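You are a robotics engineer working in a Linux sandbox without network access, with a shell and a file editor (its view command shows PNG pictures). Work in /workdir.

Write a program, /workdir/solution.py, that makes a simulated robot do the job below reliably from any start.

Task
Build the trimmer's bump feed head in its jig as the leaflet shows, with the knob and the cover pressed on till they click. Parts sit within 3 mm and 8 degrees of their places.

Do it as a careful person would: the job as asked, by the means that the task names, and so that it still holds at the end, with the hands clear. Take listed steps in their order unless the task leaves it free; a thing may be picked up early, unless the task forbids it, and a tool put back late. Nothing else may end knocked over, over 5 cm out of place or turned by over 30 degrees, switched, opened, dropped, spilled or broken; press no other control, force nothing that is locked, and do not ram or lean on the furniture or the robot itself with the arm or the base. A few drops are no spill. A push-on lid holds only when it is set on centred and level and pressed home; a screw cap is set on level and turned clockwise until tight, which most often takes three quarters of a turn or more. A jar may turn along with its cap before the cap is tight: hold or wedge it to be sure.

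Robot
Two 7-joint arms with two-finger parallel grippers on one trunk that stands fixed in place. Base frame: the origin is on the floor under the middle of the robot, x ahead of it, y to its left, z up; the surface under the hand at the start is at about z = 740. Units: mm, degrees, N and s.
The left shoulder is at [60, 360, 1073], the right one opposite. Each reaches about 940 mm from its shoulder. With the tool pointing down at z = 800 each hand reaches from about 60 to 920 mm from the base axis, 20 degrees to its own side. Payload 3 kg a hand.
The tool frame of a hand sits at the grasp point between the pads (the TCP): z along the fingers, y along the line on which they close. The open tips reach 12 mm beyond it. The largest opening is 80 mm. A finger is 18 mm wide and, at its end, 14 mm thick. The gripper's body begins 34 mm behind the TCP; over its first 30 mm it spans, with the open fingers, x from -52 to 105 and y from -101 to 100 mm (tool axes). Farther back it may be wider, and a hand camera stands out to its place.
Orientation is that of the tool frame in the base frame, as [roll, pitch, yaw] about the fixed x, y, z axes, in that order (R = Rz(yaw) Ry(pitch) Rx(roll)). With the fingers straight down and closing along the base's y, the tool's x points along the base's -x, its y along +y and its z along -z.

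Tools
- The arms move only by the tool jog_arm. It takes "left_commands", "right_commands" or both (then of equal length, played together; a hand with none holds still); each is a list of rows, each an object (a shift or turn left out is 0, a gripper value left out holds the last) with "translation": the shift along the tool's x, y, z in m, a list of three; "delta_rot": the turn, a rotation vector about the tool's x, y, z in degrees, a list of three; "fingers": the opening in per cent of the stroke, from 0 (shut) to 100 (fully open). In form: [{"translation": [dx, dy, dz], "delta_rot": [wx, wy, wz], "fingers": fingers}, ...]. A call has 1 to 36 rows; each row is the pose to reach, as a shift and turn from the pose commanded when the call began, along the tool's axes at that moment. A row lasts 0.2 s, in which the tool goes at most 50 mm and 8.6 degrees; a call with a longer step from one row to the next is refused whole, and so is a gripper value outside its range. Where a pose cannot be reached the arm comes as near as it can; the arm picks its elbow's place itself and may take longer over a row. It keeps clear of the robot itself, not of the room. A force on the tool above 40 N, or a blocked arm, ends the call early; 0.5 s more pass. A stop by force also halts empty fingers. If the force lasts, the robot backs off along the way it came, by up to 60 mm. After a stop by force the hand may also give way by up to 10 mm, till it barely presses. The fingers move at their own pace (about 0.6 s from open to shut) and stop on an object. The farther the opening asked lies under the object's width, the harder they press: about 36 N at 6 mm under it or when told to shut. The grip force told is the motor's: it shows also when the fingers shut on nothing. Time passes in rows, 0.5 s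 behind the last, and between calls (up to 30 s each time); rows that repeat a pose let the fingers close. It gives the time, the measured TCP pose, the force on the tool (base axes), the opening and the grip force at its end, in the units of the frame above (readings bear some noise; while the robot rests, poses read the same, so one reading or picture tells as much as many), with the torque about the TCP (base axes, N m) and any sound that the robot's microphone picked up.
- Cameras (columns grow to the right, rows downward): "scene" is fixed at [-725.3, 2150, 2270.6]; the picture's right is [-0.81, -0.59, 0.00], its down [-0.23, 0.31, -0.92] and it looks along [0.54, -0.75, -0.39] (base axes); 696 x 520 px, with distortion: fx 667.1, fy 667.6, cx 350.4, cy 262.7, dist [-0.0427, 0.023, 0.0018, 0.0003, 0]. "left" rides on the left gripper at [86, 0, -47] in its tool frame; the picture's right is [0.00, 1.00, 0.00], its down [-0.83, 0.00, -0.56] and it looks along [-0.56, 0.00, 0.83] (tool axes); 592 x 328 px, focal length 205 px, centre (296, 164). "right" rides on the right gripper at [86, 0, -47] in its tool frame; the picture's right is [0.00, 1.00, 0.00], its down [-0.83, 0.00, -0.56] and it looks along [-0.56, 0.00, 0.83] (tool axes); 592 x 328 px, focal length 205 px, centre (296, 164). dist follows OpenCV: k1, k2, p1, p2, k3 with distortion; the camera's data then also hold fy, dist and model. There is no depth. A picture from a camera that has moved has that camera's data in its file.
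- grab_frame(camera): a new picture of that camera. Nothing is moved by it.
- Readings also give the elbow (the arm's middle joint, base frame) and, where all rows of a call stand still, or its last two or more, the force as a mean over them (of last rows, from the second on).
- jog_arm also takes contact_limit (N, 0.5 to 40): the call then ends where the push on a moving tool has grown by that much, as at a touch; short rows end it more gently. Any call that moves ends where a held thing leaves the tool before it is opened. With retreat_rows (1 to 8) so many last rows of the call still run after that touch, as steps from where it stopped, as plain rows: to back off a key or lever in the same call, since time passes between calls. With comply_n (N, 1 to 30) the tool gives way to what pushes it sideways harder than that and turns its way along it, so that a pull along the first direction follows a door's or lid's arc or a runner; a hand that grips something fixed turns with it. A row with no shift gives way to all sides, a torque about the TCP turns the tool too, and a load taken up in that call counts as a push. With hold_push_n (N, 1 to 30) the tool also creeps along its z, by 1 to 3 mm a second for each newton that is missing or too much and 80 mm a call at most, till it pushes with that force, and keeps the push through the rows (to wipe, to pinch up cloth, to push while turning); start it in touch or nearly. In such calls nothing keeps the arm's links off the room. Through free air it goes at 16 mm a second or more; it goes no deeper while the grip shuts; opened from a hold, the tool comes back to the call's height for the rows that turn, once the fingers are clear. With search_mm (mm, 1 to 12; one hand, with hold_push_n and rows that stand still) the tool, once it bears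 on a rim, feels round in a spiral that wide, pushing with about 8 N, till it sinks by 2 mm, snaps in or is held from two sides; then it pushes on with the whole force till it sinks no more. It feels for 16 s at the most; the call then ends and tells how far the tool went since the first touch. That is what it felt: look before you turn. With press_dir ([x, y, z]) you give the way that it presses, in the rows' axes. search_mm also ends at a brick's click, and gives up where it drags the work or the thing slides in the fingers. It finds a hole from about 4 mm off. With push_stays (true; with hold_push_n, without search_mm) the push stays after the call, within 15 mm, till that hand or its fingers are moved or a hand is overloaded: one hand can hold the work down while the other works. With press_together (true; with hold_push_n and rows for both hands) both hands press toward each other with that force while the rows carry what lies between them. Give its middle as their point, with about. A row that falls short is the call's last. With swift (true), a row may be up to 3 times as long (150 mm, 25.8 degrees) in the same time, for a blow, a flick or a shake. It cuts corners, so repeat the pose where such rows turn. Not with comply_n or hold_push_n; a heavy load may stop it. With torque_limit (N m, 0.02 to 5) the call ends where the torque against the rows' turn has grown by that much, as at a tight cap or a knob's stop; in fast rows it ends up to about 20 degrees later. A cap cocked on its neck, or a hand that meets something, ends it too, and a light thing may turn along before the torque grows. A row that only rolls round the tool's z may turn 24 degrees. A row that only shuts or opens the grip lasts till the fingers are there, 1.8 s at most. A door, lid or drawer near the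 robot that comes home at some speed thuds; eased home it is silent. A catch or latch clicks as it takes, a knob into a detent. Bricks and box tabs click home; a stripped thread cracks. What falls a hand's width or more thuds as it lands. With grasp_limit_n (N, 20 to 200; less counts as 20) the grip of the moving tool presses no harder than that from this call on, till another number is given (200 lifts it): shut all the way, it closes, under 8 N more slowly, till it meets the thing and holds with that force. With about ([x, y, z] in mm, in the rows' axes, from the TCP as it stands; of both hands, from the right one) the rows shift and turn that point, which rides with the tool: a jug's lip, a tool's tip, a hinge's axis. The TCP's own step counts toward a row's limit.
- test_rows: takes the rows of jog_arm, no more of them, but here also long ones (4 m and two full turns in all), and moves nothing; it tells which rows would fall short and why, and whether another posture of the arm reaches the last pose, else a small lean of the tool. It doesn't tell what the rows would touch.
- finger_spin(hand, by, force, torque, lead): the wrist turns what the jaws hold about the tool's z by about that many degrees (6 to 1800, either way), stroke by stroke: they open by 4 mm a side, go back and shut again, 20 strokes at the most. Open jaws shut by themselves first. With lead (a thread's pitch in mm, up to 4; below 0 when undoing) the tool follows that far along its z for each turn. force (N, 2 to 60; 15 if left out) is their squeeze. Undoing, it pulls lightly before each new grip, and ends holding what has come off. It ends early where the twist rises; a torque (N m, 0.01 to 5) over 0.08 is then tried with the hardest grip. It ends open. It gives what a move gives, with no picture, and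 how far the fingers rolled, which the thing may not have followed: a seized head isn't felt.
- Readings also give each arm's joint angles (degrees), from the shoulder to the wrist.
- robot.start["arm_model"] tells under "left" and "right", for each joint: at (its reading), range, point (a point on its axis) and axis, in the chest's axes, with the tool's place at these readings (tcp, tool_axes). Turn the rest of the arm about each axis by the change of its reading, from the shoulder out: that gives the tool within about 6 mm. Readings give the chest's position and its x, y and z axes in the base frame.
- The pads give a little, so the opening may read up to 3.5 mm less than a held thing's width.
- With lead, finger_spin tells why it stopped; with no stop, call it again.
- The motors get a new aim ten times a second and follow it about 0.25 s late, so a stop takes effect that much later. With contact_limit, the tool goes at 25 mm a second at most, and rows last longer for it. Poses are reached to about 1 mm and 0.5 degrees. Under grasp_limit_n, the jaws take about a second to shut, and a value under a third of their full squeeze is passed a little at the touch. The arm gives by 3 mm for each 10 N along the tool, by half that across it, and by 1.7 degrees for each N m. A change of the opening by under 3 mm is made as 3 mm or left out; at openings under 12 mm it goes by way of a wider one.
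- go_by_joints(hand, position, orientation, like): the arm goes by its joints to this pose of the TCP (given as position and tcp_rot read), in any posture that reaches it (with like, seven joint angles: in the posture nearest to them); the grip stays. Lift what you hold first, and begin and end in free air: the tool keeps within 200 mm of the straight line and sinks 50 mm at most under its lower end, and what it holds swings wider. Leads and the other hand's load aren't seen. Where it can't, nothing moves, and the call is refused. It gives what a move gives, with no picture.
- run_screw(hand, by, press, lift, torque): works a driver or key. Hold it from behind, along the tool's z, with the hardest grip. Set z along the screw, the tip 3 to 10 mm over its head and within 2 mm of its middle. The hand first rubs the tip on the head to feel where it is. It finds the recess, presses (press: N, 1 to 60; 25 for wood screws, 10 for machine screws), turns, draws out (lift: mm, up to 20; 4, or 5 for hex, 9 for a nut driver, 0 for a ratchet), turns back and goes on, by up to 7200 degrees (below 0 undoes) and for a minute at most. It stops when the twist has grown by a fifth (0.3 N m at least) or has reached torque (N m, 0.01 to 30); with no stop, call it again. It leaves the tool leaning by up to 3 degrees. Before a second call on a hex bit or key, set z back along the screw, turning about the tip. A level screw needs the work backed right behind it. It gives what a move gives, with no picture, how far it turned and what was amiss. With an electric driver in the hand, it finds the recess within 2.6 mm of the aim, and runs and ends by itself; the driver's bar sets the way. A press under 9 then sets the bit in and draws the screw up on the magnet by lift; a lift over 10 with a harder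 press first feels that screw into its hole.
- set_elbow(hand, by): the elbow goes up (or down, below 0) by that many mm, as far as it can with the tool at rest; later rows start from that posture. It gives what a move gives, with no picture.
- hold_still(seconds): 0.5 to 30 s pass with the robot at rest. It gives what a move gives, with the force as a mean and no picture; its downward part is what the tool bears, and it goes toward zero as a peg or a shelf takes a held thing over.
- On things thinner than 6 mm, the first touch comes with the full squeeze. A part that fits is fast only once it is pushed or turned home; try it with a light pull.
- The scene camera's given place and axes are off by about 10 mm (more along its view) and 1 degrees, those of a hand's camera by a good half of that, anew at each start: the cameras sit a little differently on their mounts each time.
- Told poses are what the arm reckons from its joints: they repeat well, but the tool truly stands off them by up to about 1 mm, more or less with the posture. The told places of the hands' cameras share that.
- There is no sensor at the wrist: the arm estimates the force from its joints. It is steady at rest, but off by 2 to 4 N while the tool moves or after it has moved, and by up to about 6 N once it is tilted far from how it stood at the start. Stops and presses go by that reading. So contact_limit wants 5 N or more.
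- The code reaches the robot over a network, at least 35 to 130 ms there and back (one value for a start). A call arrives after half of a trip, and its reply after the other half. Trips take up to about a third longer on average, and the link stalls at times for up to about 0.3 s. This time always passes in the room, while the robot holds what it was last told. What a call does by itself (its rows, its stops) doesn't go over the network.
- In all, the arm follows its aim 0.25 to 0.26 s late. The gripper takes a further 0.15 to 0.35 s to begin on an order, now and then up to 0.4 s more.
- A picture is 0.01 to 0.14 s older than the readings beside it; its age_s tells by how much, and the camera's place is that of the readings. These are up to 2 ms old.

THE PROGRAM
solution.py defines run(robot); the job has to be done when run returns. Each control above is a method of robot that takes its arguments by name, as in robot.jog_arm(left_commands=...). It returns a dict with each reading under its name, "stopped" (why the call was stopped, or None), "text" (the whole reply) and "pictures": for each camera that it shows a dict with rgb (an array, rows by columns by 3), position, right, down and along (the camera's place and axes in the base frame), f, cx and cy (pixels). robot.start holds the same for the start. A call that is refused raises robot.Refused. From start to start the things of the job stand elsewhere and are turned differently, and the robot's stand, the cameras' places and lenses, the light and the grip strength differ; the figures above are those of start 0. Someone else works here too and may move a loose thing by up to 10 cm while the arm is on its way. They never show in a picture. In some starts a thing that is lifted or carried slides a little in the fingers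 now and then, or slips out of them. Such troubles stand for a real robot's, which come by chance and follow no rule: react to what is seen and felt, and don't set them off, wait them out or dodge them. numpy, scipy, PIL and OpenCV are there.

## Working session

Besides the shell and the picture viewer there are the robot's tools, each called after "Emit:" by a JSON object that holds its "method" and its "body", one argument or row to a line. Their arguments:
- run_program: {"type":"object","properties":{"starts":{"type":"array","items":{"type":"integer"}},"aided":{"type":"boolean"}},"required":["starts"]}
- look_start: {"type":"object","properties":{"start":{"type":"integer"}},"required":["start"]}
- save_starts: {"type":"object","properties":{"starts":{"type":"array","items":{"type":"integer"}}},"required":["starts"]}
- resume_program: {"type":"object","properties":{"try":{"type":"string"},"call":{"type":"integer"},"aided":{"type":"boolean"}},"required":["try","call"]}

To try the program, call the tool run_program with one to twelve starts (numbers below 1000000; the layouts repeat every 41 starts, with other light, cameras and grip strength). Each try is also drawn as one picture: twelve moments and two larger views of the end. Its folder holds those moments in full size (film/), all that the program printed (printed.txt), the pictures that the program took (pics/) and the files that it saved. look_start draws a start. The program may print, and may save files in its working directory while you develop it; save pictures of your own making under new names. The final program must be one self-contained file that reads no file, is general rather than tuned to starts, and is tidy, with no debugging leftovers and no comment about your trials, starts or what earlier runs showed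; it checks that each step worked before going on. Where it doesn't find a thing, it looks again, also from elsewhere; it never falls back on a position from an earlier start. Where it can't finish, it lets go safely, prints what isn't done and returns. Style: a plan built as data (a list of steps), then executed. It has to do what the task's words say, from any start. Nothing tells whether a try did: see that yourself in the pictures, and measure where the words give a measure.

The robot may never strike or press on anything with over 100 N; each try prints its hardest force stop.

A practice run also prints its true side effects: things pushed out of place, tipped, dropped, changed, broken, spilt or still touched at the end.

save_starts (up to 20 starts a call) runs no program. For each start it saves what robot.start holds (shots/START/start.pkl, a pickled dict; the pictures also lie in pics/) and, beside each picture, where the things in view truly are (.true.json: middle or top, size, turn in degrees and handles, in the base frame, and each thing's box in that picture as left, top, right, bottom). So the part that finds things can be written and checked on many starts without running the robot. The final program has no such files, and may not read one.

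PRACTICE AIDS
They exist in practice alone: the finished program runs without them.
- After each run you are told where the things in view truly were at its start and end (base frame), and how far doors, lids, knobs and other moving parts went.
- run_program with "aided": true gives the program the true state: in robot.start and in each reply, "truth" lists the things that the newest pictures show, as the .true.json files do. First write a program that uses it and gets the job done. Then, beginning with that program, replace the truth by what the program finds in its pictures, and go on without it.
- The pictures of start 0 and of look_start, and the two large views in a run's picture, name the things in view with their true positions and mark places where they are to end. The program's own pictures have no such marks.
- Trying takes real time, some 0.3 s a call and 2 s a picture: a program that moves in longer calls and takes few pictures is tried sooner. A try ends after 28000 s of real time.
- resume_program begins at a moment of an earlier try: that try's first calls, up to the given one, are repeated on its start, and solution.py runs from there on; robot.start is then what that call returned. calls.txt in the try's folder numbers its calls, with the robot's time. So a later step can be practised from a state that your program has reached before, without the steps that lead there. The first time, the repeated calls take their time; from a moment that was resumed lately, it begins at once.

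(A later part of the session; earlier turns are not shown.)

```bash
cd /workdir && cat src/h_bench.py src/f_finding.py
```

```text
from g_parts import *  # DEV
LOG = []  # DEV


# ---------------------------------------------------------------- looking round the bench

PARKING = {"left": ((500, 430, 1130), (450, 430, 1130), (500, 380, 1140)),
           "right": ((620, -340, 1110), (600, -300, 1130), (560, -260, 1140))}
OVERVIEWS = ((620, 150, -15), (500, 60, -5), (600, 40, 10), (450, 200, -20))
LEFTWARD = {"left": 1, "right": -1}
SURE = {"large": 0.33, "small": 0.62}


def up_to(height):
    return Solid("box", (2000, 2000), 0, height)


@dataclass(eq=False)
class Item:
    """A loose part, as well as it is known; its pose is as the camera of one side sees it."""

    kind: Kind
    pose: np.ndarray
    quality: float
    side: str = None
    views: list = field(default_factory=list)
    stood: bool = False  # whether a hand has stood it there

    def solids(self):
        return placed(self.kind.model, self.pose)

    def sure(self):
        return self.quality > SURE["large" if self.kind.paint else "small"]


class Bench:
    """What stands on the table, and the looks that tell it."""

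    def __init__(self, rig):
        self.rig = rig
        self.mounts, self.gains = {side: np.zeros(6) for side in SIDES}, dict.fromkeys(SIDES, 1.0)
        self.random = np.random.default_rng(0)
        self.unseen = [up_to(TABLE + 270)]  # room that may hold anything
        self.kit, self.housing = np.eye(4), {}
        self.ground, self.standing, self.overview = [], [], []
        self.items, self.fitted = [], []

    def assembly(self, side):
        """The parts that are in the housing."""
        return [solid for kind, seat in self.fitted for solid in placed(kind.model, self.housing[side] @ seat)]

    def top(self):
        """The height of the housing, with what is in it, over the table."""
        return max([58.5] + [highest(kind, seat) for kind, seat in self.fitted])

    def landmarks(self, without=None):
        """What rises over the board and the table."""
        housing = [Solid("round", 48.5, 14, self.top(), self.kit)] if self.ground else []
        return housing + self.standing + [solid for item in self.items if item is not without for solid in item.solids()]

    def things(self, without=None):
        return [up_to(TABLE), *self.unseen, *self.ground, *self.landmarks(without)]

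    def snap(self, side):
        picture = self.rig.call("grab_frame", camera=side)["pictures"][side]
        LOG.append(dict(side=side, pic={**picture, 'rgb': cv2.imencode('.jpg', np.asarray(picture['rgb']), [1, 99, cv2.IMWRITE_JPEG_SAMPLING_FACTOR, cv2.IMWRITE_JPEG_SAMPLING_FACTOR_444])[1]}, tool=self.rig.tool(side), gap=self.rig.gap(side), truth=self.rig.state.get('truth'), t=self.rig.state['t'], tag=getattr(self, 'tag', ''), mount=self.mounts[side], gains=self.gains))  # DEV
        return View(picture, self.rig.tool(side), self.rig.gap(side), self.mounts[side], self.gains[side])

    def reach(self, side, tools):
        """Takes the hand to the first of these poses that it can get to."""
        joints, costs = self.rig.postures(side, np.array(tools), hand_cloud(80), self.things())
        for k in np.flatnonzero(np.isfinite(costs)):
            with contextlib.suppress(NoWay):
                if np.abs(self.rig.tool(side) - tools[k]).max() > 3:
                    self.rig.travel(side, joints[k], self.things())
                return
        raise NoWay(f"the {side} arm has no room")

    def park(self, side):
        self.reach(side, [shift(*place) @ fingers_down() for place in PARKING[side]])

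    def make_room(self, side):
        self.park(SIDES[side == "left"])

    def viewpoints(self, side, targets, reach, count, without):
        """Postures from which the camera sees the targets from about so far, from many sides, against a plain ground."""
        draws = self.random.uniform((0, -38, 0, -0.5, -0.35), (360, 38, 1, 0.5, 0.25), (1000, 5))
        aims = targets[self.random.integers(len(targets), size=len(draws))]
        tools = np.array([shift(*aim) @ fingers_down(yaw, lean)
                          @ shift(*-apply(CAMERA, np.array([[across, down, 1]]) * (0.9 * reach + 170 * far ** 2))[0])
                          for aim, (yaw, lean, far, across, down) in zip(aims, draws)])
        joints, costs = self.rig.postures(side, tools, hand_cloud(self.rig.gap(side)), self.things(), FREE_AIR + 4)
        joints, cameras, costs = (values[np.isfinite(costs)] for values in (joints, tools @ CAMERA, costs))
        if not len(joints):
            return []
        across, down, along = np.moveaxis(apply(inv(cameras), targets), -1, 0)
        rays = cameras[:, None, :3, 3] - targets
        ranges, rays = np.linalg.norm(rays, axis=2), unit(rays)
        merit = ((np.abs(across) < 1.15 * along) & (down > -0.7 * along) & (down < 0.3 * along)
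                 ) * np.minimum(reach / ranges, 1) ** 1.5 * ramp(rays[..., 2], 0.25, 0.85)
        seen = np.nonzero(merit)
        drop = (targets[seen[1], 2] - TABLE) / rays[seen][:, 2]
        steps = np.hstack([-drop[:, None] * [1, 0.5], np.minimum(np.arange(20, 200, 14), ranges[seen][:, None])])
        clear = distance(self.landmarks(without), targets[seen[1], None] + steps[..., None] * rays[seen][:, None], 10.0)
        merit[seen] *= (clear[:, 2:].min(1) > 4) * np.where(clear[:, :2].min(1) > 3, 1, 0.15)
        now, chosen = self.rig.joints(side), []
        for _ in range(count):
            worth = merit.mean(1) * np.exp(-0.06 * costs - np.abs(joints - now).max(1) / 700)
            best = worth.argmax()
            if worth[best] > 0:
                now = joints[best]
                chosen.append(now)
                alike = np.exp(((rays * rays[best]).sum(2) - 1) / 0.1)
                merit *= 1 - np.sqrt(merit[best] / (merit.max(0) + 1e-9)) * (0.4 + 0.55 * alike)
                merit[best] = 0
        return chosen

    def look(self, side, targets, reach, count, without=None):
        self.make_room(side)
        views = []
        for joints in self.viewpoints(side, targets, reach, count, without):
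            try:
                self.rig.travel(side, joints, self.things())
                views.append(self.snap(side))
            except NoWay:
                print('no way to a viewpoint')  # DEV
                continue
        return views

    def look_over(self, spots):
        """Looks from high up, and finds the kit and what stands round it."""
        views = {side: [] for side in SIDES}
        for side in SIDES:
            self.make_room(side)
            for x, y, lean in spots:
                self.reach(side, [shift(x - back, LEFTWARD[side] * y, TABLE + 350) @ fingers_down(0, lean)
                                  for back in (0, 40, 80)])
                views[side].append(self.snap(side))
        self.overview = views["left"] + views["right"]
        self.kit = find_kit(self.overview)
        for side in SIDES:
            self.gains[side] = self.gains[side] * balance(views[side], self.kit)
        self.place_surroundings(self.overview, doubt=12)
        return views

    def place_surroundings(self, views, doubt=0):
        self.leaflet = find_leaflet(views, self.kit)
        self.standing = placed(LEAFLET, self.leaflet @ shift(-doubt)) + find_cloth(views, self.kit)
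        self.ground = placed(BOARD + FIXTURES, self.kit)

    def sweep(self, side, wide=False):
        """Views of this side's half of the table, with the strip along the leaflet's foot."""
        self.tag = 'survey'  # DEV
        area = grid(np.arange(-335 if wide else -160, 150, 50), span(450 if wide else 300, 50), [25])
        targets = np.vstack([apply(self.kit, area), apply(self.leaflet, grid([-22, -16], span(240, 30), [20]))])
        kept = (LEFTWARD[side] * (targets[:, 1] - self.kit[1, 3]) > -60) & (distance(self.landmarks(), targets) > 2)
        return self.look(side, targets[kept], 240, 10 if wide else 6)

    def explore(self):
        """Finds the kit, corrects the cameras by it, and lists the loose parts."""
        self.tag = 'over'  # DEV
        for side in SIDES:
            tool = self.rig.tool(side)
            self.rig.jog(side, shift(z=max(TABLE + 335 - tool[2, 3], 0)) @ tool)
        with contextlib.suppress(NoWay):
            self.park("left")
        try:
            views = self.look_over(OVERVIEWS[:2])
        except Trouble:
            views = self.look_over(OVERVIEWS)
        self.unseen = [up_to(TABLE + 65)]
        for side in reversed(SIDES):
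            views[side] += self.sweep(side)
            self.tag = 'housing'  # DEV
            views[side] += self.look(side, apply(self.kit, grid((-35, 35), (-35, 35), [62])), 160, 4)
            self.housing[side] = calibrate(views[side], self.kit)
            print('calibrated', side, self.mounts[side].round(1), self.housing[side][:3, 3].round(1), round(heading(self.housing[side]), 1), round(score(views[side][-4:], HOUSING, self.housing[side]), 2))  # DEV
            if score(views[side][-4:], HOUSING, self.housing[side]) < 0.25:
                raise Trouble(f"the {side} camera can't make out the housing")
        self.kit = self.housing["left"].copy()
        self.place_surroundings(views["left"] + views["right"])
        self.list_items(views["left"] + views["right"])

    def survey(self, wide=False):
        self.items, self.unseen = [], [up_to(TABLE + 65)]
        self.list_items([view for side in SIDES for view in self.sweep(side, wide)])

    def missing(self, kind):
        """How many parts of this kind are not in the housing yet."""
        return kind.count - sum(fitted is kind for fitted, _ in self.fitted)

    def list_items(self, views):
        self.items, table = [], find_table(views + self.overview, self.kit)
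        for kind in KINDS.values():
            if kind.paint and self.missing(kind):
                spots = spot_large(views, kind, self.landmarks(), table)
                guesses = (self.make_out(self.best_views(views, spot), [kind], spot) for spot in spots)
                self.items += itertools.islice(filter(Item.sure, guesses), 1)
        kinds = [kind for kind in KINDS.values() if kind.skin and self.missing(kind)]
        wanted = sum(map(self.missing, kinds))
        for spot in spot_small(views, self.landmarks(), self.ground, table, wanted + 3) if kinds else ():
            if sum(item.sure() for item in self.items if item.kind in kinds) < wanted:
                item = self.make_out(self.best_views(views, spot), kinds, spot)
                if item.quality > 0.35:
                    self.items.append(item)
        self.unseen = []

    def best_views(self, views, spot):
        def merit(view):
            ray = view.eye() - spot
            foot = spot - ray * (spot[2] - TABLE) / ray[2]
            plain = 1 if distance(self.landmarks(), np.array([foot, (foot + spot) / 2])).min() > 5 else 0.3
            return view.shows(spot[None], self.landmarks())[0] * plain * ray[2] / np.linalg.norm(ray) ** 2

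        return sorted(views, key=merit)[-4:]

    def make_out(self, views, kinds, spot, without=None):
        """The part of one of these kinds that best fits what the views show near the spot."""
        others = self.landmarks(without)
        if kinds[0].paint:
            quality, pose = measure_large(views, kinds[0], spot, others + self.ground)
            print('   made out', kinds[0].name, round(quality, 2), pose[:3, 3].round(1), round(tilt(pose)), round(heading(pose)))  # DEV
            return Item(kinds[0], pose, quality)
        results = measure_small(views, kinds, spot, self.ground, others)
        quality, kind, pose = max(results, key=lambda result: result[0])
        print('   made out', kind.name, round(quality, 2), pose[:3, 3].round(1), round(tilt(pose)), round(heading(pose)), np.round([r[0] for r in results], 2), len(views))  # DEV
        return Item(kind, pose, quality)

    def inspect(self, item, side):
        """Looks at an item from close by; gives what is there, which takes its place, or None."""
        self.tag = 'close ' + item.kind.name  # DEV
        spot, large = item.pose[:3, 3], bool(item.kind.paint)
        targets = spot + grid((-1, 1), (-1, 1), [0]) * (25 if large else 8) + [0, 0, 10]
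        views = self.look(side, targets, 140 if large else 115, 3, item)
        if not views:
            raise NoWay(f"the {side} camera can't get a close look")
        kinds = [item.kind] if large else [kind for kind in KINDS.values() if kind.skin and self.missing(kind)]
        found = self.make_out(views, kinds, spot + [0, 0, 6], item)
        found.side, found.views, found.stood = side, views, item.stood
        if not large:
            floor = floor_height(self.ground, found.pose[None, :3, 3])[0] + self.housing[side][2, 3] - self.kit[2, 3]
            found.pose[2, 3] += np.clip(floor - lowest(found.kind, found.pose), -2.5, 2.5)
        self.items.remove(item)
        if found.quality < (0.28 if large else 0.52):
            return None
        self.items.append(found)
        return found

    def confirm(self, item, view):
        """How far a last view corrects the item's place; it may also show that the item is gone."""
        kind, spot, others = item.kind, item.pose[:3, 3], self.landmarks(item)
        if kind.paint:
            there = score([view], kind.model, item.pose, others + self.ground) > 0.15
            print('   confirm', round(score([view], kind.model, item.pose, others + self.ground), 2))  # DEV
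            pose = fit([*item.views, view], kind.model, item.pose, (0, 1, 2), (2, 1.5), others + self.ground)
        else:
            gleams = [Gleam(each, spot, others) for each in (*item.views, view)]
            there = (gleams[-1].template(kind, item.pose, self.ground)[2] < 0.5
                     or polish(gleams[-1:], kind, item.pose, self.ground)[0] > 0.35)
            print('   confirm', round(gleams[-1].template(kind, item.pose, self.ground)[2], 2), round(polish(gleams[-1:], kind, item.pose, self.ground)[0], 2))  # DEV
            pose = polish(gleams, kind, item.pose, self.ground)[1]
            pose[2, 3] = spot[2]
        if not there:
            raise Moved(f"the {kind.name} is no longer where it was")
        return pose[:3, 3] - spot

    def free_spots(self, item):
        """Level places with room all round to stand an item on, well within both arms' reach."""
        radius = np.linalg.norm(cloud(item.kind.model, 3)[:, :2], axis=1).max()
        spots = apply(self.kit, grid(np.arange(-220, 130, 20), span(220, 20), [0]))
        rings = spots[:, None] + (radius + 8) * unit(grid((-1, 0, 1), (-1, 0, 1), [0]))
        floors = floor_height(self.ground, rings)
        green, _ = top_map(self.overview, [greenness(view) for view in self.overview],
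                           [1 - view.blocked for view in self.overview], rings)
        spots[:, 2] = floors[:, 0]
        room = distance(self.landmarks(item) + self.ground[1:], spots + [0, 0, 12], 150.0) - radius
        sound = (np.ptp(floors, axis=1) < 1) & ((floors[:, 0] > TABLE) | (green.min(1) > 0.7)) & (room > 14)
        wide = distance(self.landmarks(item), spots + [0, 0, 12], 130.0)
        merit = sound * (20 + wide / 25 + np.minimum(room, 40) / 15 - np.hypot(spots[:, 0] - 570, spots[:, 1]) / 70)
        return peaks(spots, merit, 0, 50, 6)
from e_metal import *  # DEV


# ---------------------------------------------------------------- finding the kit and what stands round it

WOOD = np.array([168, 140, 103])


def chart(frame, xs, ys, z):
    """A level sheet of cells, rows along the frame's x and columns along its y."""
    return apply(frame, grid(xs, ys, [z])).reshape(len(xs), len(ys), 3)


def ramp(values, low, high):
    return np.clip((values - low) / (high - low), 0, 1)


def greenness(view):
    return ramp(view.tint(-1, 1, 0), -0.03, 0.1)


def find_kit(views):
    """The kit's pose: its board is a plain oblong in the green top, with the housing near its middle."""
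    step, best = 5, []
    cells = chart(shift(600), span(550, step), span(650, step), TABLE + 10)
    green, seen = top_map(views, [greenness(view) for view in views], [1 - view.blocked for view in views], cells)
    green = ((2 * green - 1) * (seen > 0.5)).astype(np.float32)
    patch = chart(np.eye(4), span(290, step), span(290, step), 0)
    for yaw in range(0, 180, 4):
        outside = Solid("box", BOARD[0].size, -500, 500, turn("z", yaw)).distance(patch)
        rim, inside = (outside > 4) & (outside < 24), (outside < -4) & (outside > -30)
        match = cv2.filter2D(green, -1, np.float32(rim / rim.sum() - inside / inside.sum()))
        best.append((match.max(), yaw, cells.reshape(-1, 3)[match.argmax()]))
    match, yaw, (x, y, _) = max(best, key=lambda entry: entry[0])
    board = fit(views, BOARD, shift(x, y, TABLE) @ turn("z", yaw) @ shift(-20), FLAT, (10, 8, 6, 4))
    ends = [board, board @ shift(40) @ turn("z", 180)]
    quality, kit = scan(views, HOUSING[:1], ends, grid(span(12, 2), span(12, 2), [0]))[0]
    print('kit', round(match, 2), round(quality, 2))  # DEV
    if match < 0.9 or quality < 0.2:
        raise Trouble("the board with the housing is not in sight")
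    return kit


def find_table(views, kit):
    """The outline of the green top round the kit, a little inside its edge."""
    cells = chart(kit @ shift(-70), span(330, 5), span(520, 5), 0)
    green, seen = top_map(views, [greenness(view) for view in views], [1 - view.blocked for view in views], cells)
    top = (green > 0.7) & (seen > 0.5) | (distance(placed(BOARD, kit), cells) < 25)
    labels, _ = ndimage.label(ndimage.binary_erosion(top, np.ones((5, 5))))
    return cv2.convexHull(np.float32(cells[labels == np.bincount(labels[labels > 0]).argmax()][:, :2]))[:, 0]


def within(outline, points):
    """Which points lie over a convex outline."""
    sides, ways = np.roll(outline, -1, 0) - outline, points[..., None, :2] - outline
    return np.all(sides[:, 0] * ways[..., 1] - sides[:, 1] * ways[..., 0] >= 0, -1)


def balance(views, kit):
    """The gains that give the board its own colour in one camera's pictures; these get them at once."""
    wood = apply(kit @ BOARD[0].pose, grid(span(80, 8), span(220, 8), [6]))
    colours = np.vstack([lookup(view.rgb, view.project(wood[view.shows(wood, [])])) for view in views])
    gain = WOOD / np.median(colours, 0) if len(colours) > 50 else np.ones(3)
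    for view in views:
        view.rgb *= np.float32(gain)
    return gain


def calibrate(views, kit):
    """Corrects one camera's mount by its views of the kit, and gives the kit's pose as that camera sees it."""
    kit = fit(views, BOARD + HOUSING[:1], kit, FLAT, (12, 10, 8, 6, 4), mount=views[0].mount)
    return fit(views, BOARD + HOUSING, kit, RAISED, (3, 2, 1.5), mount=views[0].mount)


def find_leaflet(views, kit):
    """The leaflet's pose: where a sheet behind the board is white just inside its edges and not outside."""
    whites = [ramp(view.tint(*FOREIGN), 0.05, 0.09) * ramp(view.rgb.min(2), 70, 110) for view in views]

    def border(inset):
        foot = grid([0], span(200, 10), [inset]) if inset > 0 else grid([inset], span(200, 10), [0]) @ SHEET[:3, :3]
        return apply(SHEET, np.vstack([foot, grid([0], (inset - 210, 210 - inset), np.arange(15, 290, 15))]))

    pose = kit @ shift(190)
    for reach, step in (((70, 60, 12), 6), ((8, 8, 2), 2)):
        poses = np.array([pose @ shift(x, y) @ turn("z", yaw)
                          for x, y, yaw in grid(span(reach[0], step), span(reach[1], step), span(reach[2], step / 3))])
        inner, outer = (top_map(views, whites, [1 - view.blocked for view in views], apply(poses, border(inset)))
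                        for inset in (step + 1, -step - 1))
        weights = np.minimum(inner[1], outer[1])
        match = ((inner[0] - outer[0]) * weights).sum(1) / (weights.sum(1) + 20)
        pose = poses[match.argmax()]
    print('leaflet', round(match.max(), 2))  # DEV
    if match.max() < 0.2:
        raise Trouble("the leaflet is not in sight")
    return pose @ shift(-5)  # its foot lies in its own shade


def find_cloth(views, kit):
    """Stepped solids round each heap of orange cloth beside the board."""
    step, heaps = 4, []
    cells = chart(np.eye(4), span(300, step), span(600, step), 10)
    orange, _ = top_map(views, [ramp(view.tint(1, 0, -1), 0.55, 0.7) for view in views],
                        [1 - view.blocked for view in views], apply(kit, cells))
    labels, count = ndimage.label(ndimage.binary_opening((orange > 0.6) & (distance(BOARD, cells) > 30), np.ones((4, 4))))
    for label in range(1, count + 1):
        foot = cells[labels == label][:, :2]
        if len(foot) * step ** 2 > 5000:
            middle, half = (foot.max(0) + foot.min(0)) / 2, np.ptp(foot, axis=0) / 2
            heaps += [Solid("box", np.maximum(half - inset, 50), 0, height, kit @ shift(*middle))
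                      for inset, height in ((0, 65), (25, 100), (45, 132))]
    return heaps
```

```bash
cd /workdir && cat src/b_motion.py src/g_parts.py
```

```text
from a_geometry import *  # DEV


# ---------------------------------------------------------------- the arms

CAMERA = shift(86, 0, -47) @ turn("zy", 90, -34.2)
FREE_AIR = 12.0
CAUTION = 15.0

# Room that the arms keep out of: round the head's mast, and outside the right upper arm,
# where the workshop's pillar may stand out of the cameras' sight.
KEEP_OUT = [Solid("round", 70, 0, 2500), Solid("hexagon", 200, 0, 2500, shift(293, -559) @ turn("z", 45))]

# How far each elbow may be swung to the left of the line from its shoulder to its hand.
SWINGS = {"left": (0, -60, 60, -130, 130), "right": (40, 80, 120, 160, 200, 240)}


def finger_solids(opening):
    return [Solid("box", (9, thick / 2), z0, z1, shift(y=sign * (opening / 2 + inset + thick / 2)))
            for sign in (1, -1) for inset, thick, z0, z1 in ((0, 14, -8, 12), (2, 18, -22, -8), (8, 19, -34, -22))]


PALM = [Solid("box", (20, 101), -100, -34), Solid("box", (7, 101), -67, -34),
        Solid("box", (16, 15), -83, -47, shift(-36)), Solid("box", (32, 8), -100, -64, shift(50)),
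        Solid("box", (12, 12), -26, -4, CAMERA), Solid("round", 48, -160, -100)]


def cloud(solids, step):
    """Points on the solids' edges and corners."""
    return np.vstack([solid.edges(step)[0] for solid in solids]
                     + [solid.corners() for solid in solids if solid.kind == "box"])


def hand_cloud(opening, load=()):
    return np.vstack([cloud(PALM, 13), cloud([*finger_solids(opening), *load], 8)])


class Arm:
    """Kinematics of one arm, for many postures at a time."""

    LINK_RADII = np.array([62] * 3 + [58] * 3 + [56] * 3 + [32] * 4 + [50] * 5)

    def __init__(self, start, side):
        model = start["arm_model"][side]
        chest = shift(*start["chest position"])
        chest[:3, :3] = np.array(start["chest axes"]).T
        self.signs = np.where(np.arange(7) % 2, 1, np.sign(model["axis"][0][2]))  # one arm's readings are mirrored
        self.zero, self.swings = self.signs * model["at"], np.array(SWINGS[side], float)
        self.limits = np.sort(self.signs[:, None] * model["range"]) + [6, -6]
        self.limits[3, 0] = 36  # short of a stretched arm
        self.points = apply(chest, np.array(model["point"]))
        self.axes = unit(self.signs[:, None] * model["axis"] @ chest[:3, :3].T)
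        self.tool = shift(*model["tcp"])
        self.tool[:3, :3] = Rotation.from_matrix(np.array(model["tool_axes"]).T).as_matrix()
        self.tool = chest @ self.tool

    def forward(self, joints):
        """Tool poses, and a point and the direction of each joint's axis."""
        poses, points, axes = np.tile(np.eye(4), (len(joints), 1, 1)), [], []
        for point, axis, angle in zip(self.points, self.axes, np.radians(joints - self.zero).T):
            points.append(poses[:, :3, :3] @ point + poses[:, :3, 3])
            axes.append(poses[:, :3, :3] @ axis)
            twist = np.zeros((4, 4))
            twist[:3, :3], twist[:3, 3] = np.cross(np.eye(3), axis), np.cross(point, axis)
            angle = angle[:, None, None]
            poses = poses @ (np.eye(4) + np.sin(angle) * twist + (1 - np.cos(angle)) * (twist @ twist))
        return poses @ self.tool, np.stack(points, 1), np.stack(axes, 1)

    def leftward(self, tools):
        """The level direction across the line from the shoulder to each wrist."""
        return unit(np.cross([0, 0, 1], tools[:, :3, 3] - 200 * tools[:, :3, 2] - self.points[0]))

    def swing(self, joints):
        tools, points, _ = self.forward(joints)
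        return ((points[:, 3] - self.points[0]) * self.leftward(tools)).sum(1)

    def inverse(self, tools, swings, seeds=None):
        """Joints for the tool poses with the elbow so far swung, and which of them get there."""
        leftward = self.leftward(tools)
        if seeds is None:
            bearing = np.degrees(np.arctan2(-leftward[:, 0], leftward[:, 1]))
            yaw = np.degrees(np.arctan2(-tools[:, 0, 1], tools[:, 1, 1]))
            seeds = np.tile([0.0, 35, 0, 100, 0, 55, 0], (len(tools), 1))
            seeds[:, 0], seeds[:, 2], seeds[:, 4] = bearing + 0.35 * swings, -0.35 * swings, 0.2 * swings
            least = self.limits[6].mean() - 180
            seeds[:, 6] = (bearing - yaw - 0.1 * swings - least) % 360 + least
        joints, busy = seeds.copy(), np.arange(len(seeds))
        for _ in range(30):
            now, points, axes = self.forward(joints[busy])
            have, want, left = now[:, :3, :3], tools[busy, :3, :3], leftward[busy, None]
            error = np.c_[tools[busy, :3, 3] - now[:, :3, 3], 150 * np.cross(have, want, axis=1).sum(2),
                          swings[busy] - ((points[:, 3:4] - self.points[0]) * left).sum(2)[:, 0]]
            short = (np.abs(error[:, :6]).max(1) > 0.1) | (np.abs(error[:, 6]) > 3) | ((have * want).sum((1, 2)) < 2)
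            elbow = (np.cross(axes, points[:, 3:4] - points) * left).sum(2) * (np.arange(7) < 3)
            rates = np.dstack([np.cross(axes, now[:, None, :3, 3] - points), 300 * axes, elbow])[short]
            busy = busy[short]
            if not len(busy):
                break
            step = rates @ np.linalg.solve(rates.transpose(0, 2, 1) @ rates + 60 * np.eye(7), error[short, :, None])
            step = np.degrees(step[..., 0])
            step /= np.maximum(1, np.abs(step).max(1, keepdims=True) / 22)
            joints[busy] = np.clip(joints[busy] + step, *self.limits.T)
        return joints, ~np.isin(np.arange(len(seeds)), busy)

    def raised(self, joints):
        """Postures like this one with the hand higher up."""
        tool = self.forward(joints[None])[0][0]
        inward = unit((self.points[0] - tool[:3, 3]) * [1, 1, 0])
        lifts = ((0, 50), (20, 130), (40, max(TABLE + 340 - tool[2, 3], 20)))
        tools = np.array([shift(*(back * inward + [0, 0, up])) @ tool for back, up in lifts])
        lifted, there = self.inverse(tools, self.swing(joints[None]).repeat(3), np.tile(joints, (3, 1)))
        return lifted[there]

    def like(self, joints, tool):
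        """A posture like this one for a tool pose nearby."""
        found, there = self.inverse(tool[None], self.swing(joints[None]), joints[None])
        return found[0] if there[0] else None

    def stops(self, a, b):
        """A joint move cut into short pieces, with the tool kept from sagging between its ends."""
        joints = np.linspace(a, b, int(np.max(np.abs(b - a) / [45, 30, 45, 45, 60, 60, 150])) + 2)
        tools = self.forward(joints)[0]
        tools[:, 2, 3] = np.maximum(tools[:, 2, 3], np.linspace(tools[0, 2, 3], tools[-1, 2, 3], len(joints)))
        lifted, there = self.inverse(tools, self.swing(joints), joints)
        return np.where(there[:, None], lifted, joints)

    def strain(self, joints):
        """Grows towards the joints' limits and with a twisted upper arm or forearm."""
        slack = np.minimum(joints - self.limits[:, 0], self.limits[:, 1] - joints)
        return 3 * (np.maximum(1 - slack / 22, 0) ** 2).sum(1) + (joints[:, [2, 4]] ** 2).sum(1) / 100 ** 2

    def links(self, joints):
        """Centres of the spheres that cover the links."""
        _, points, axes = self.forward(joints)
        upper, elbow, wrist, flange = (points[:, j] for j in (2, 3, 4, 6))
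        centres = [upper - back * axes[:, 2] for back in (30, 100, 170)]
        centres += [elbow + aside * axes[:, 3] for aside in (-55, 0, 55)]
        centres += [wrist - back * axes[:, 4] for back in (330, 270, 210)]
        centres += [wrist - back * axes[:, 4] + aside * axes[:, 5] for back in (140, 80) for aside in (-80, 80)]
        centres += [wrist + aside * axes[:, 5] for aside in (-75, 0, 75)]
        centres += [flange - back * axes[:, 6] for back in (70, 140)]
        return np.stack(centres, 1)


class Rig:
    """The robot, moved so that it keeps clear of the things it is told about."""

    def __init__(self, robot):
        self.robot, self.state, self.clicks = robot, robot.start, 0
        self.arms = {side: Arm(robot.start, side) for side in SIDES}

    def tool(self, side):
        return shift(*self.state[side + "_position"]) @ turn("xyz", *self.state[side + "_tcp_rot"])

    def joints(self, side):
        return self.arms[side].signs * self.state[side + "_joint angles"]

    def gap(self, side):
        return self.state[side + "_finger_gap"]

    def call(self, name, **arguments):
        try:
            self.state = {**self.state, **getattr(self.robot, name)(**arguments)}
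        except self.robot.Refused as refusal:
            raise Trouble(f"{name} was refused: {refusal}") from refusal
        self.clicks += bool(re.search(r"heard.*(snap|click)", self.state["text"]))
        if 'heard' in self.state['text']: print('      HEARD', name, [l for l in self.state['text'].splitlines() if 'heard' in l])  # DEV
        if self.state['stopped'] and 'as much as was asked' not in self.state['stopped'] and 'it sank' not in self.state['stopped']: print('      STOPPED', name, self.state['stopped'][:200])  # DEV
        self.count = getattr(self, 'count', 0) + 1  # DEV
        return self.state

    def jog(self, side, target, step=25.0, **options):
        """Goes straight to the target pose, and tells whether it got through without a stop."""
        change = inv(self.tool(side)) @ target
        twist = Rotation.from_matrix(change[:3, :3]).as_rotvec(degrees=True)
        count = int(min(max(np.linalg.norm(change[:3, 3]) / step, np.linalg.norm(twist) / 6), 35)) + 1
        rows = [{"translation": (change[:3, 3] * share / 1000).tolist(), "delta_rot": (twist * share).tolist()}
                for share in np.arange(1, count + 1) / count]
        return not self.call("jog_arm", **{side + "_commands": rows}, **options)["stopped"]

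    def fingers(self, side, opening, **options):
        self.call("jog_arm", **{side + "_commands": [{"fingers": float(np.clip(opening / 0.8, 0, 100))}]}, **options)

    def other_arm(self, side):
        other = SIDES[side == "left"]
        centres = self.arms[other].links(self.joints(other)[None])[0]
        return ([Solid("round", radius, -radius, radius, shift(*centre))
                 for centre, radius in zip(centres, Arm.LINK_RADII)]
                + placed([Solid("box", (105, 105), -130, 15)], self.tool(other)))

    def hand_room(self, side, tools, hand, things):
        """Room round each of the hand's points at each tool pose."""
        points = apply(tools, hand)
        return np.minimum(distance(things, points), distance(KEEP_OUT + self.other_arm(side), points) - CAUTION)

    def link_room(self, side, joints, things):
        solids = [solid for solid in things if solid.extent.max() > 40] + KEEP_OUT + self.other_arm(side)
        return distance(solids, self.arms[side].links(joints), 150.0) - Arm.LINK_RADII

    def postures(self, side, tools, hand, things, margin=FREE_AIR):
        """For each tool pose the best joints, and their cost: infinite where there is no way."""
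        arm, count = self.arms[side], len(SWINGS[side])
        best, cost = np.zeros((len(tools), 7)), np.full(len(tools), np.inf)
        near = np.flatnonzero(np.linalg.norm(tools[:, :3, 3] - 207 * tools[:, :3, 2] - arm.points[0], axis=1) < 810)
        room = self.hand_room(side, tools[near], hand, things).min(1, initial=60)
        near, room = near[room > margin], room[room > margin]
        joints, there = arm.inverse(np.repeat(tools[near], count, 0), np.tile(arm.swings, len(near)))
        costs = np.full(len(joints), np.inf)
        spare = self.link_room(side, joints[there], things).min(1, initial=60) - CAUTION
        costs[there] = np.where(spare > 0, arm.strain(joints[there]) + 2 * np.exp(-np.abs(spare) / 12), np.inf)
        choice = costs.reshape(-1, count).argmin(1) + count * np.arange(len(near))
        best[near], cost[near] = joints[choice], costs[choice] + 3 * np.exp((margin - room) / 3)
        return best, cost

    def route(self, side, goal, hand, things):
        """Postures, a short joint move apart, that lead to the goal through free air."""
        arm, start = self.arms[side], self.joints(side)

        def room(joints):
            return np.hstack([self.hand_room(side, arm.forward(joints)[0], hand, things),
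                              self.link_room(side, joints, things) + FREE_AIR / 2])

        def leg(a, b):
            stops = arm.stops(nodes[a], nodes[b])
            path = np.vstack([np.linspace(p, q, int(np.abs(p - q).max() / 4) + 3) for p, q in zip(stops, stops[1:])])
            needed = np.minimum(FREE_AIR, np.minimum(at_start if a == 0 else np.inf, at_goal) - 2)
            return list(stops[1:]) if np.all(room(path) > needed) else None

        inward = 45 if side == "right" else -10
        nodes = [start, goal, *arm.raised(start), *arm.raised(goal),
                 np.r_[inward - start[2], start[1:]], np.array([inward + 25, 5, -25, 104, 0, 72, goal[6]])]
        at_start, at_goal = room(np.array(nodes[:2]))
        ways = [(0, *via, 1) for count in range(4) for via in itertools.permutations(range(2, len(nodes)), count)]
        ways.sort(key=lambda way: sum(np.abs(nodes[a] - nodes[b]).max() + 15 for a, b in zip(way, way[1:])))
        legs = {}
        for way in ways:
            pairs = list(zip(way, way[1:]))
            if all(legs.get(pair, True) for pair in pairs) and all(
                    legs.get(pair) or legs.setdefault(pair, leg(*pair)) for pair in pairs):
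                return [joints for pair in pairs for joints in legs[pair]]
        raise NoWay(f"the {side} arm has no free way")

    def travel(self, side, goal, things, load=()):
        for joints in self.route(side, goal, hand_cloud(self.gap(side), load), things):
            tool = self.arms[side].forward(joints[None])[0][0]
            self.call("go_by_joints", hand=side, position=tool[:3, 3].tolist(),
                      like=(self.arms[side].signs * joints).tolist(),
                      orientation=Rotation.from_matrix(tool[:3, :3]).as_euler("xyz", degrees=True).tolist())
            astray = np.ptp(self.arms[side].links(np.array([joints, self.joints(side)])), axis=0).max()
            if self.state["stopped"] or astray > 40:
                raise Trouble(f"the {side} arm did not get where it was sent: {self.state['stopped']}")
from f_finding import *  # DEV


# ---------------------------------------------------------------- finding the parts

def foreignness(view):
    return ramp(view.tint(*FOREIGN), 0.02, 0.1)


def purpleness(view):
    return ramp(view.tint(*FOREIGN), 0.24, 0.34)


def greyness(view):
    return foreignness(view) * (1 - purpleness(view))


def darkness(view):
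    return greyness(view) * ramp(view.rgb.mean(2), 140, 80)


@dataclass
class Faces:
    """Two opposite faces by which a part is held."""

    yaws: tuple  # the directions of the line between them
    width: float
    half: float  # half their breadth
    heights: tuple
    slant: float = 0  # so held, the part may be let go with this much tilt, and settles upright


@dataclass(eq=False)
class Kind:
    """A kind of part: how it looks and how it is held."""

    name: str
    model: list
    period: int  # the turn about its axis after which it is the same again; 0 if it is round
    faces: list  # it is fitted by the first of these
    tips: float  # how low the fingertips may reach while it is fitted
    squeeze: float
    count: int = 1
    flips: tuple = (np.eye(4),)  # turns that leave it the same, end for end
    paint: object = None  # a large part's colour,
    disc: tuple = ()  # and the radii between which it shows
    skin: tuple = ()  # a metal part's surface,
    blur: float = 0.5
    wire: tuple = ()  # its coils,
    rests: tuple = ()  # and the ways it rests on a level top: a pose, and the yaws to try


ALL_ROUND = range(0, 180, 15)
END_FOR_END = (np.eye(4), turn("y", 180))
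KINDS = {kind.name: kind for kind in (
    Kind("cover", COVER, 180, [Faces(yaws, 55.6, 2, (2.8, 13.7)) for yaws in ((90, 75, 105, 60, 120), ALL_ROUND)], 4.2, 22,
         paint=purpleness, disc=(25, 45)),
    Kind("spool", SPOOL, 0, [Faces(ALL_ROUND, 34, 2, (4.1, 18.2))], 6.2, 40, paint=darkness, disc=(0, 34)),
    Kind("knob", KNOB, 0, [Faces(ALL_ROUND, 43.8, 2, (-10.4, 8.9))], -4.5, 45, paint=greyness, disc=(0, 20)),
    Kind("bolt", BOLT, 60, [Faces((30, 90, 150), 13, 3.7, (5.5, 16)), Faces((0, 60, 120), 14.5, 2, (5.5, 16), 2)], 10, 30,
         skin=skin(BOLT, 0.7),
         rests=((shift(z=16), range(0, 60, 20)), (shift(z=6) @ turn("x", 83), range(0, 360, 20)))),
    Kind("eyelet", EYELET, 180, [Faces((90,), 8.3, 9, (-9, 9), 24), Faces((0,), 18, 4.1, (-9, 9), 15)], 0, 30,
         count=2, flips=END_FOR_END, skin=skin(EYELET[:3], 0.5), blur=0.4,
         rests=((shift(z=9), range(0, 180, 15)), (shift(z=9) @ turn("y", 90), range(0, 180, 15)),
                (shift(z=4.15) @ turn("x", 90), range(0, 180, 18)))),
    Kind("spring", SPRING, 0, [Faces(ALL_ROUND, 25, 2, (-13, 13), 20)], 0, 25, flips=END_FOR_END,
         skin=skin([Solid("round", 12.2, -12.8, 12.8, bore=11.2)], 1.0), blur=1.3,
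         wire=join([Solid("round", 11.6, z - 2.4, z + 2.4).edges(2) for z in (-9.6, 0, 9.6)]),
         rests=((shift(z=13), (0,)), (shift(z=12.5) @ turn("x", 90), range(0, 180, 20)))))}


def lowest(kind, pose):
    return apply(pose, cloud(kind.model, 3))[:, 2].min()


def highest(kind, pose):
    return apply(pose, cloud(kind.model, 3))[:, 2].max()


def floor_height(ground, points):
    """The height of the ground's highest top under each point."""
    heights = np.full(points.shape[:-1], TABLE)
    for solid in ground:
        level = points * [1, 1, 0] + solid.pose[:3, 3] * [0, 0, 1]
        heights = np.where(solid.distance(level) < 0, np.maximum(heights, solid.pose[2, 3] + solid.half), heights)
    return heights


def layers(views, paint, known, table, heights, step):
    """Cells in level layers over the table (its outline), and how surely the views show this paint in each."""
    xs, ys = (np.arange(low, high, step) for low, high in zip(table.min(0), table.max(0)))
    cells = np.array([chart(np.eye(4), xs, ys, TABLE + z) for z in heights], np.float32)
    total = count = 0
    for view in views:
        free = ~view.covered(known, 3)
        weight = np.minimum(260 ** 2 / ((cells - np.float32(view.eye())) ** 2).sum(-1), 1.5)
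        values = lookup(np.dstack([paint(view) * free, free]), view.project(cells))
        total, count = total + weight * values[..., 0], count + weight * values[..., 1]
    return cells, np.float32(total / (count + 0.4)) * within(table, cells[0])


def peaks(cells, match, least, apart, count):
    found = []
    while match.max() > least and len(found) < count:
        found.append(cells.reshape(-1, 3)[match.argmax()].astype(float))
        match.ndim > 1 and print('   peak', round(float(match.max()), 2), found[-1].round())  # DEV
        match[np.linalg.norm((cells - found[-1])[..., :2], axis=-1) < apart] = 0
    return found


def spot_large(views, kind, known, table):
    """Places with a disc of this part's size and colour, the clearest first."""
    step = 3
    cells, maps = layers(views, kind.paint, known, table, range(16, 58, 6), step)
    radius = np.linalg.norm(chart(np.eye(4), span(66, step), span(66, step), 0), axis=2)
    inside = (radius >= kind.disc[0]) & (radius < kind.disc[1])
    rim = (radius > kind.disc[1] + 6) & (radius < kind.disc[1] + 18)
    match = np.array([cv2.filter2D(layer, -1, np.float32(inside / inside.sum() - rim / rim.sum())) for layer in maps])
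    return peaks(cells, match, 0.2, 50, 3)


def spot_small(views, known, ground, table, count):
    """Places where something small shines, the clearest first."""
    cells, maps = layers(views, foreignness, known, table, range(6, 54, 4), 2)
    match = ndimage.gaussian_filter(maps, (0, 1.5, 1.5)) - 0.8 * ndimage.uniform_filter(maps, (0, 25, 25))
    likely = match > 0.15
    over = cells[likely][:, 2] - floor_height(ground, cells[likely])
    match[likely] *= (over > 3) & (over < 37) & (distance(known, cells[likely] - [0, 0, 0.5] * over[:, None]) > 2)
    return peaks(cells, match, 0.15, 24, count)


def turn_by_lugs(views, kind, pose, others):
    """The pose turned a little about its axis, so that the edges of the part's lugs fit best."""
    lugs, body = ([solid for solid in kind.model if (solid.kind == "box") == box] for box in (True, False))
    poses = [pose @ turn("z", yaw) for yaw in span(7, 0.5)]
    return max(poses, key=lambda pose: score(views, lugs, pose, [*others, *placed(body, pose)]))


def measure_large(views, kind, spot, others):
    """How well the part fits near the spot, and its pose; it may lean on something."""
    body = [solid for solid in kind.model if solid.kind == "round"]
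    leans = [np.zeros(3)] + [size * turn("z", way)[:3, 0] for size in (10, 20) for way in range(0, 360, 600 // size)]
    poses = [nudge(shift(*spot), np.r_[0, 0, 0, lean]) for lean in leans]
    tries = scan(views, body, poses, grid(span(9, 3), span(9, 3), np.arange(-15, 7, 3)), others, 2.0)[:3]
    tries = [fit(views, body, pose, TILTING, (4, 3, 2), others) for _, pose in tries]
    pose = max(tries, key=lambda pose: score(views, body, pose, others))
    if kind.period:
        poses = np.array([pose @ turn("z", yaw) for yaw in range(0, kind.period, 3)])
        lugs = np.vstack([solid.edges(3)[0] for solid in kind.model if solid.kind == "box"])
        painted, _ = top_map(views, [kind.paint(view) for view in views], [1 - view.blocked for view in views],
                             apply(poses, lugs))
        pose = turn_by_lugs(views, kind, poses[painted.mean(1).argmax()], others)
    pose = fit(views, kind.model, pose, ANY_WAY if kind.period else TILTING, (2.5, 1.5), others)
    return score(views, kind.model, pose, others), pose


def measure_small(views, kinds, spot, ground, others):
    """For each way that a part of these kinds may rest near the spot: how well it fits, the kind and the pose."""
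    places = grid(spot[0] + span(10.5, 1.5), spot[1] + span(10.5, 1.5), [0])
    places[:, 2] = floor_height(ground, places)
    middle = np.r_[spot[:2], np.median(places[:, 2])]
    gleams = [Gleam(view, middle + [0, 0, 14], others) for view in views]
    offsets, results = np.array([shift(*place) for place in places - middle]), []
    for kind in kinds:
        for rest, yaws in kind.rests:
            tries = []
            for yaw in yaws:
                pose = shift(*middle) @ turn("z", yaw) @ rest
                match = likeness(gleams, kind, pose, ground)(offsets @ pose)
                tries.append((match.max(), offsets[match.argmax()] @ pose))
            quality, pose = polish(gleams, kind, max(tries, key=lambda entry: entry[0])[1], ground)
            sunk = distance(ground, apply(pose, kind.skin[0])).min() < -3
            results.append((quality - 0.2 * sunk, kind, pose))
    return results


def measure_held(view, kind, hold, gap):
    """A large part's pose in the tool frame, and how well it fits; it may have slid or tipped in the fingers."""
    views = [view.from_hand(min((gap + 1.2) / kind.faces[0].width, 1))]
    body = [solid for solid in kind.model if solid.kind == "round"]
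    poses = [nudge(hold, [0, 0, 0, 0, tip, 0]) for tip in span(12, 6)]
    tries = scan(views, body, poses, grid(span(4, 2), [0], np.arange(-2, 9, 2)), blur=2.0)
    holds = [fit(views, body, pose, TILTING, (5, 3, 2)) for _, pose in tries[:2]]
    holds.append(fit(views, body, shift(*(tries[0][1] - hold)[:3, 3]) @ hold, (0, 1, 2), (6, 4, 3, 2)))
    hold = holds[np.argmax([score(views, body, pose) * bias for pose, bias in zip(holds, (1, 1, 1.15))])]
    if kind.period:
        hold = fit(views, kind.model, turn_by_lugs(views, kind, hold, []), RAISED, (2, 1.5))
    return score(views, kind.model, hold), hold
```

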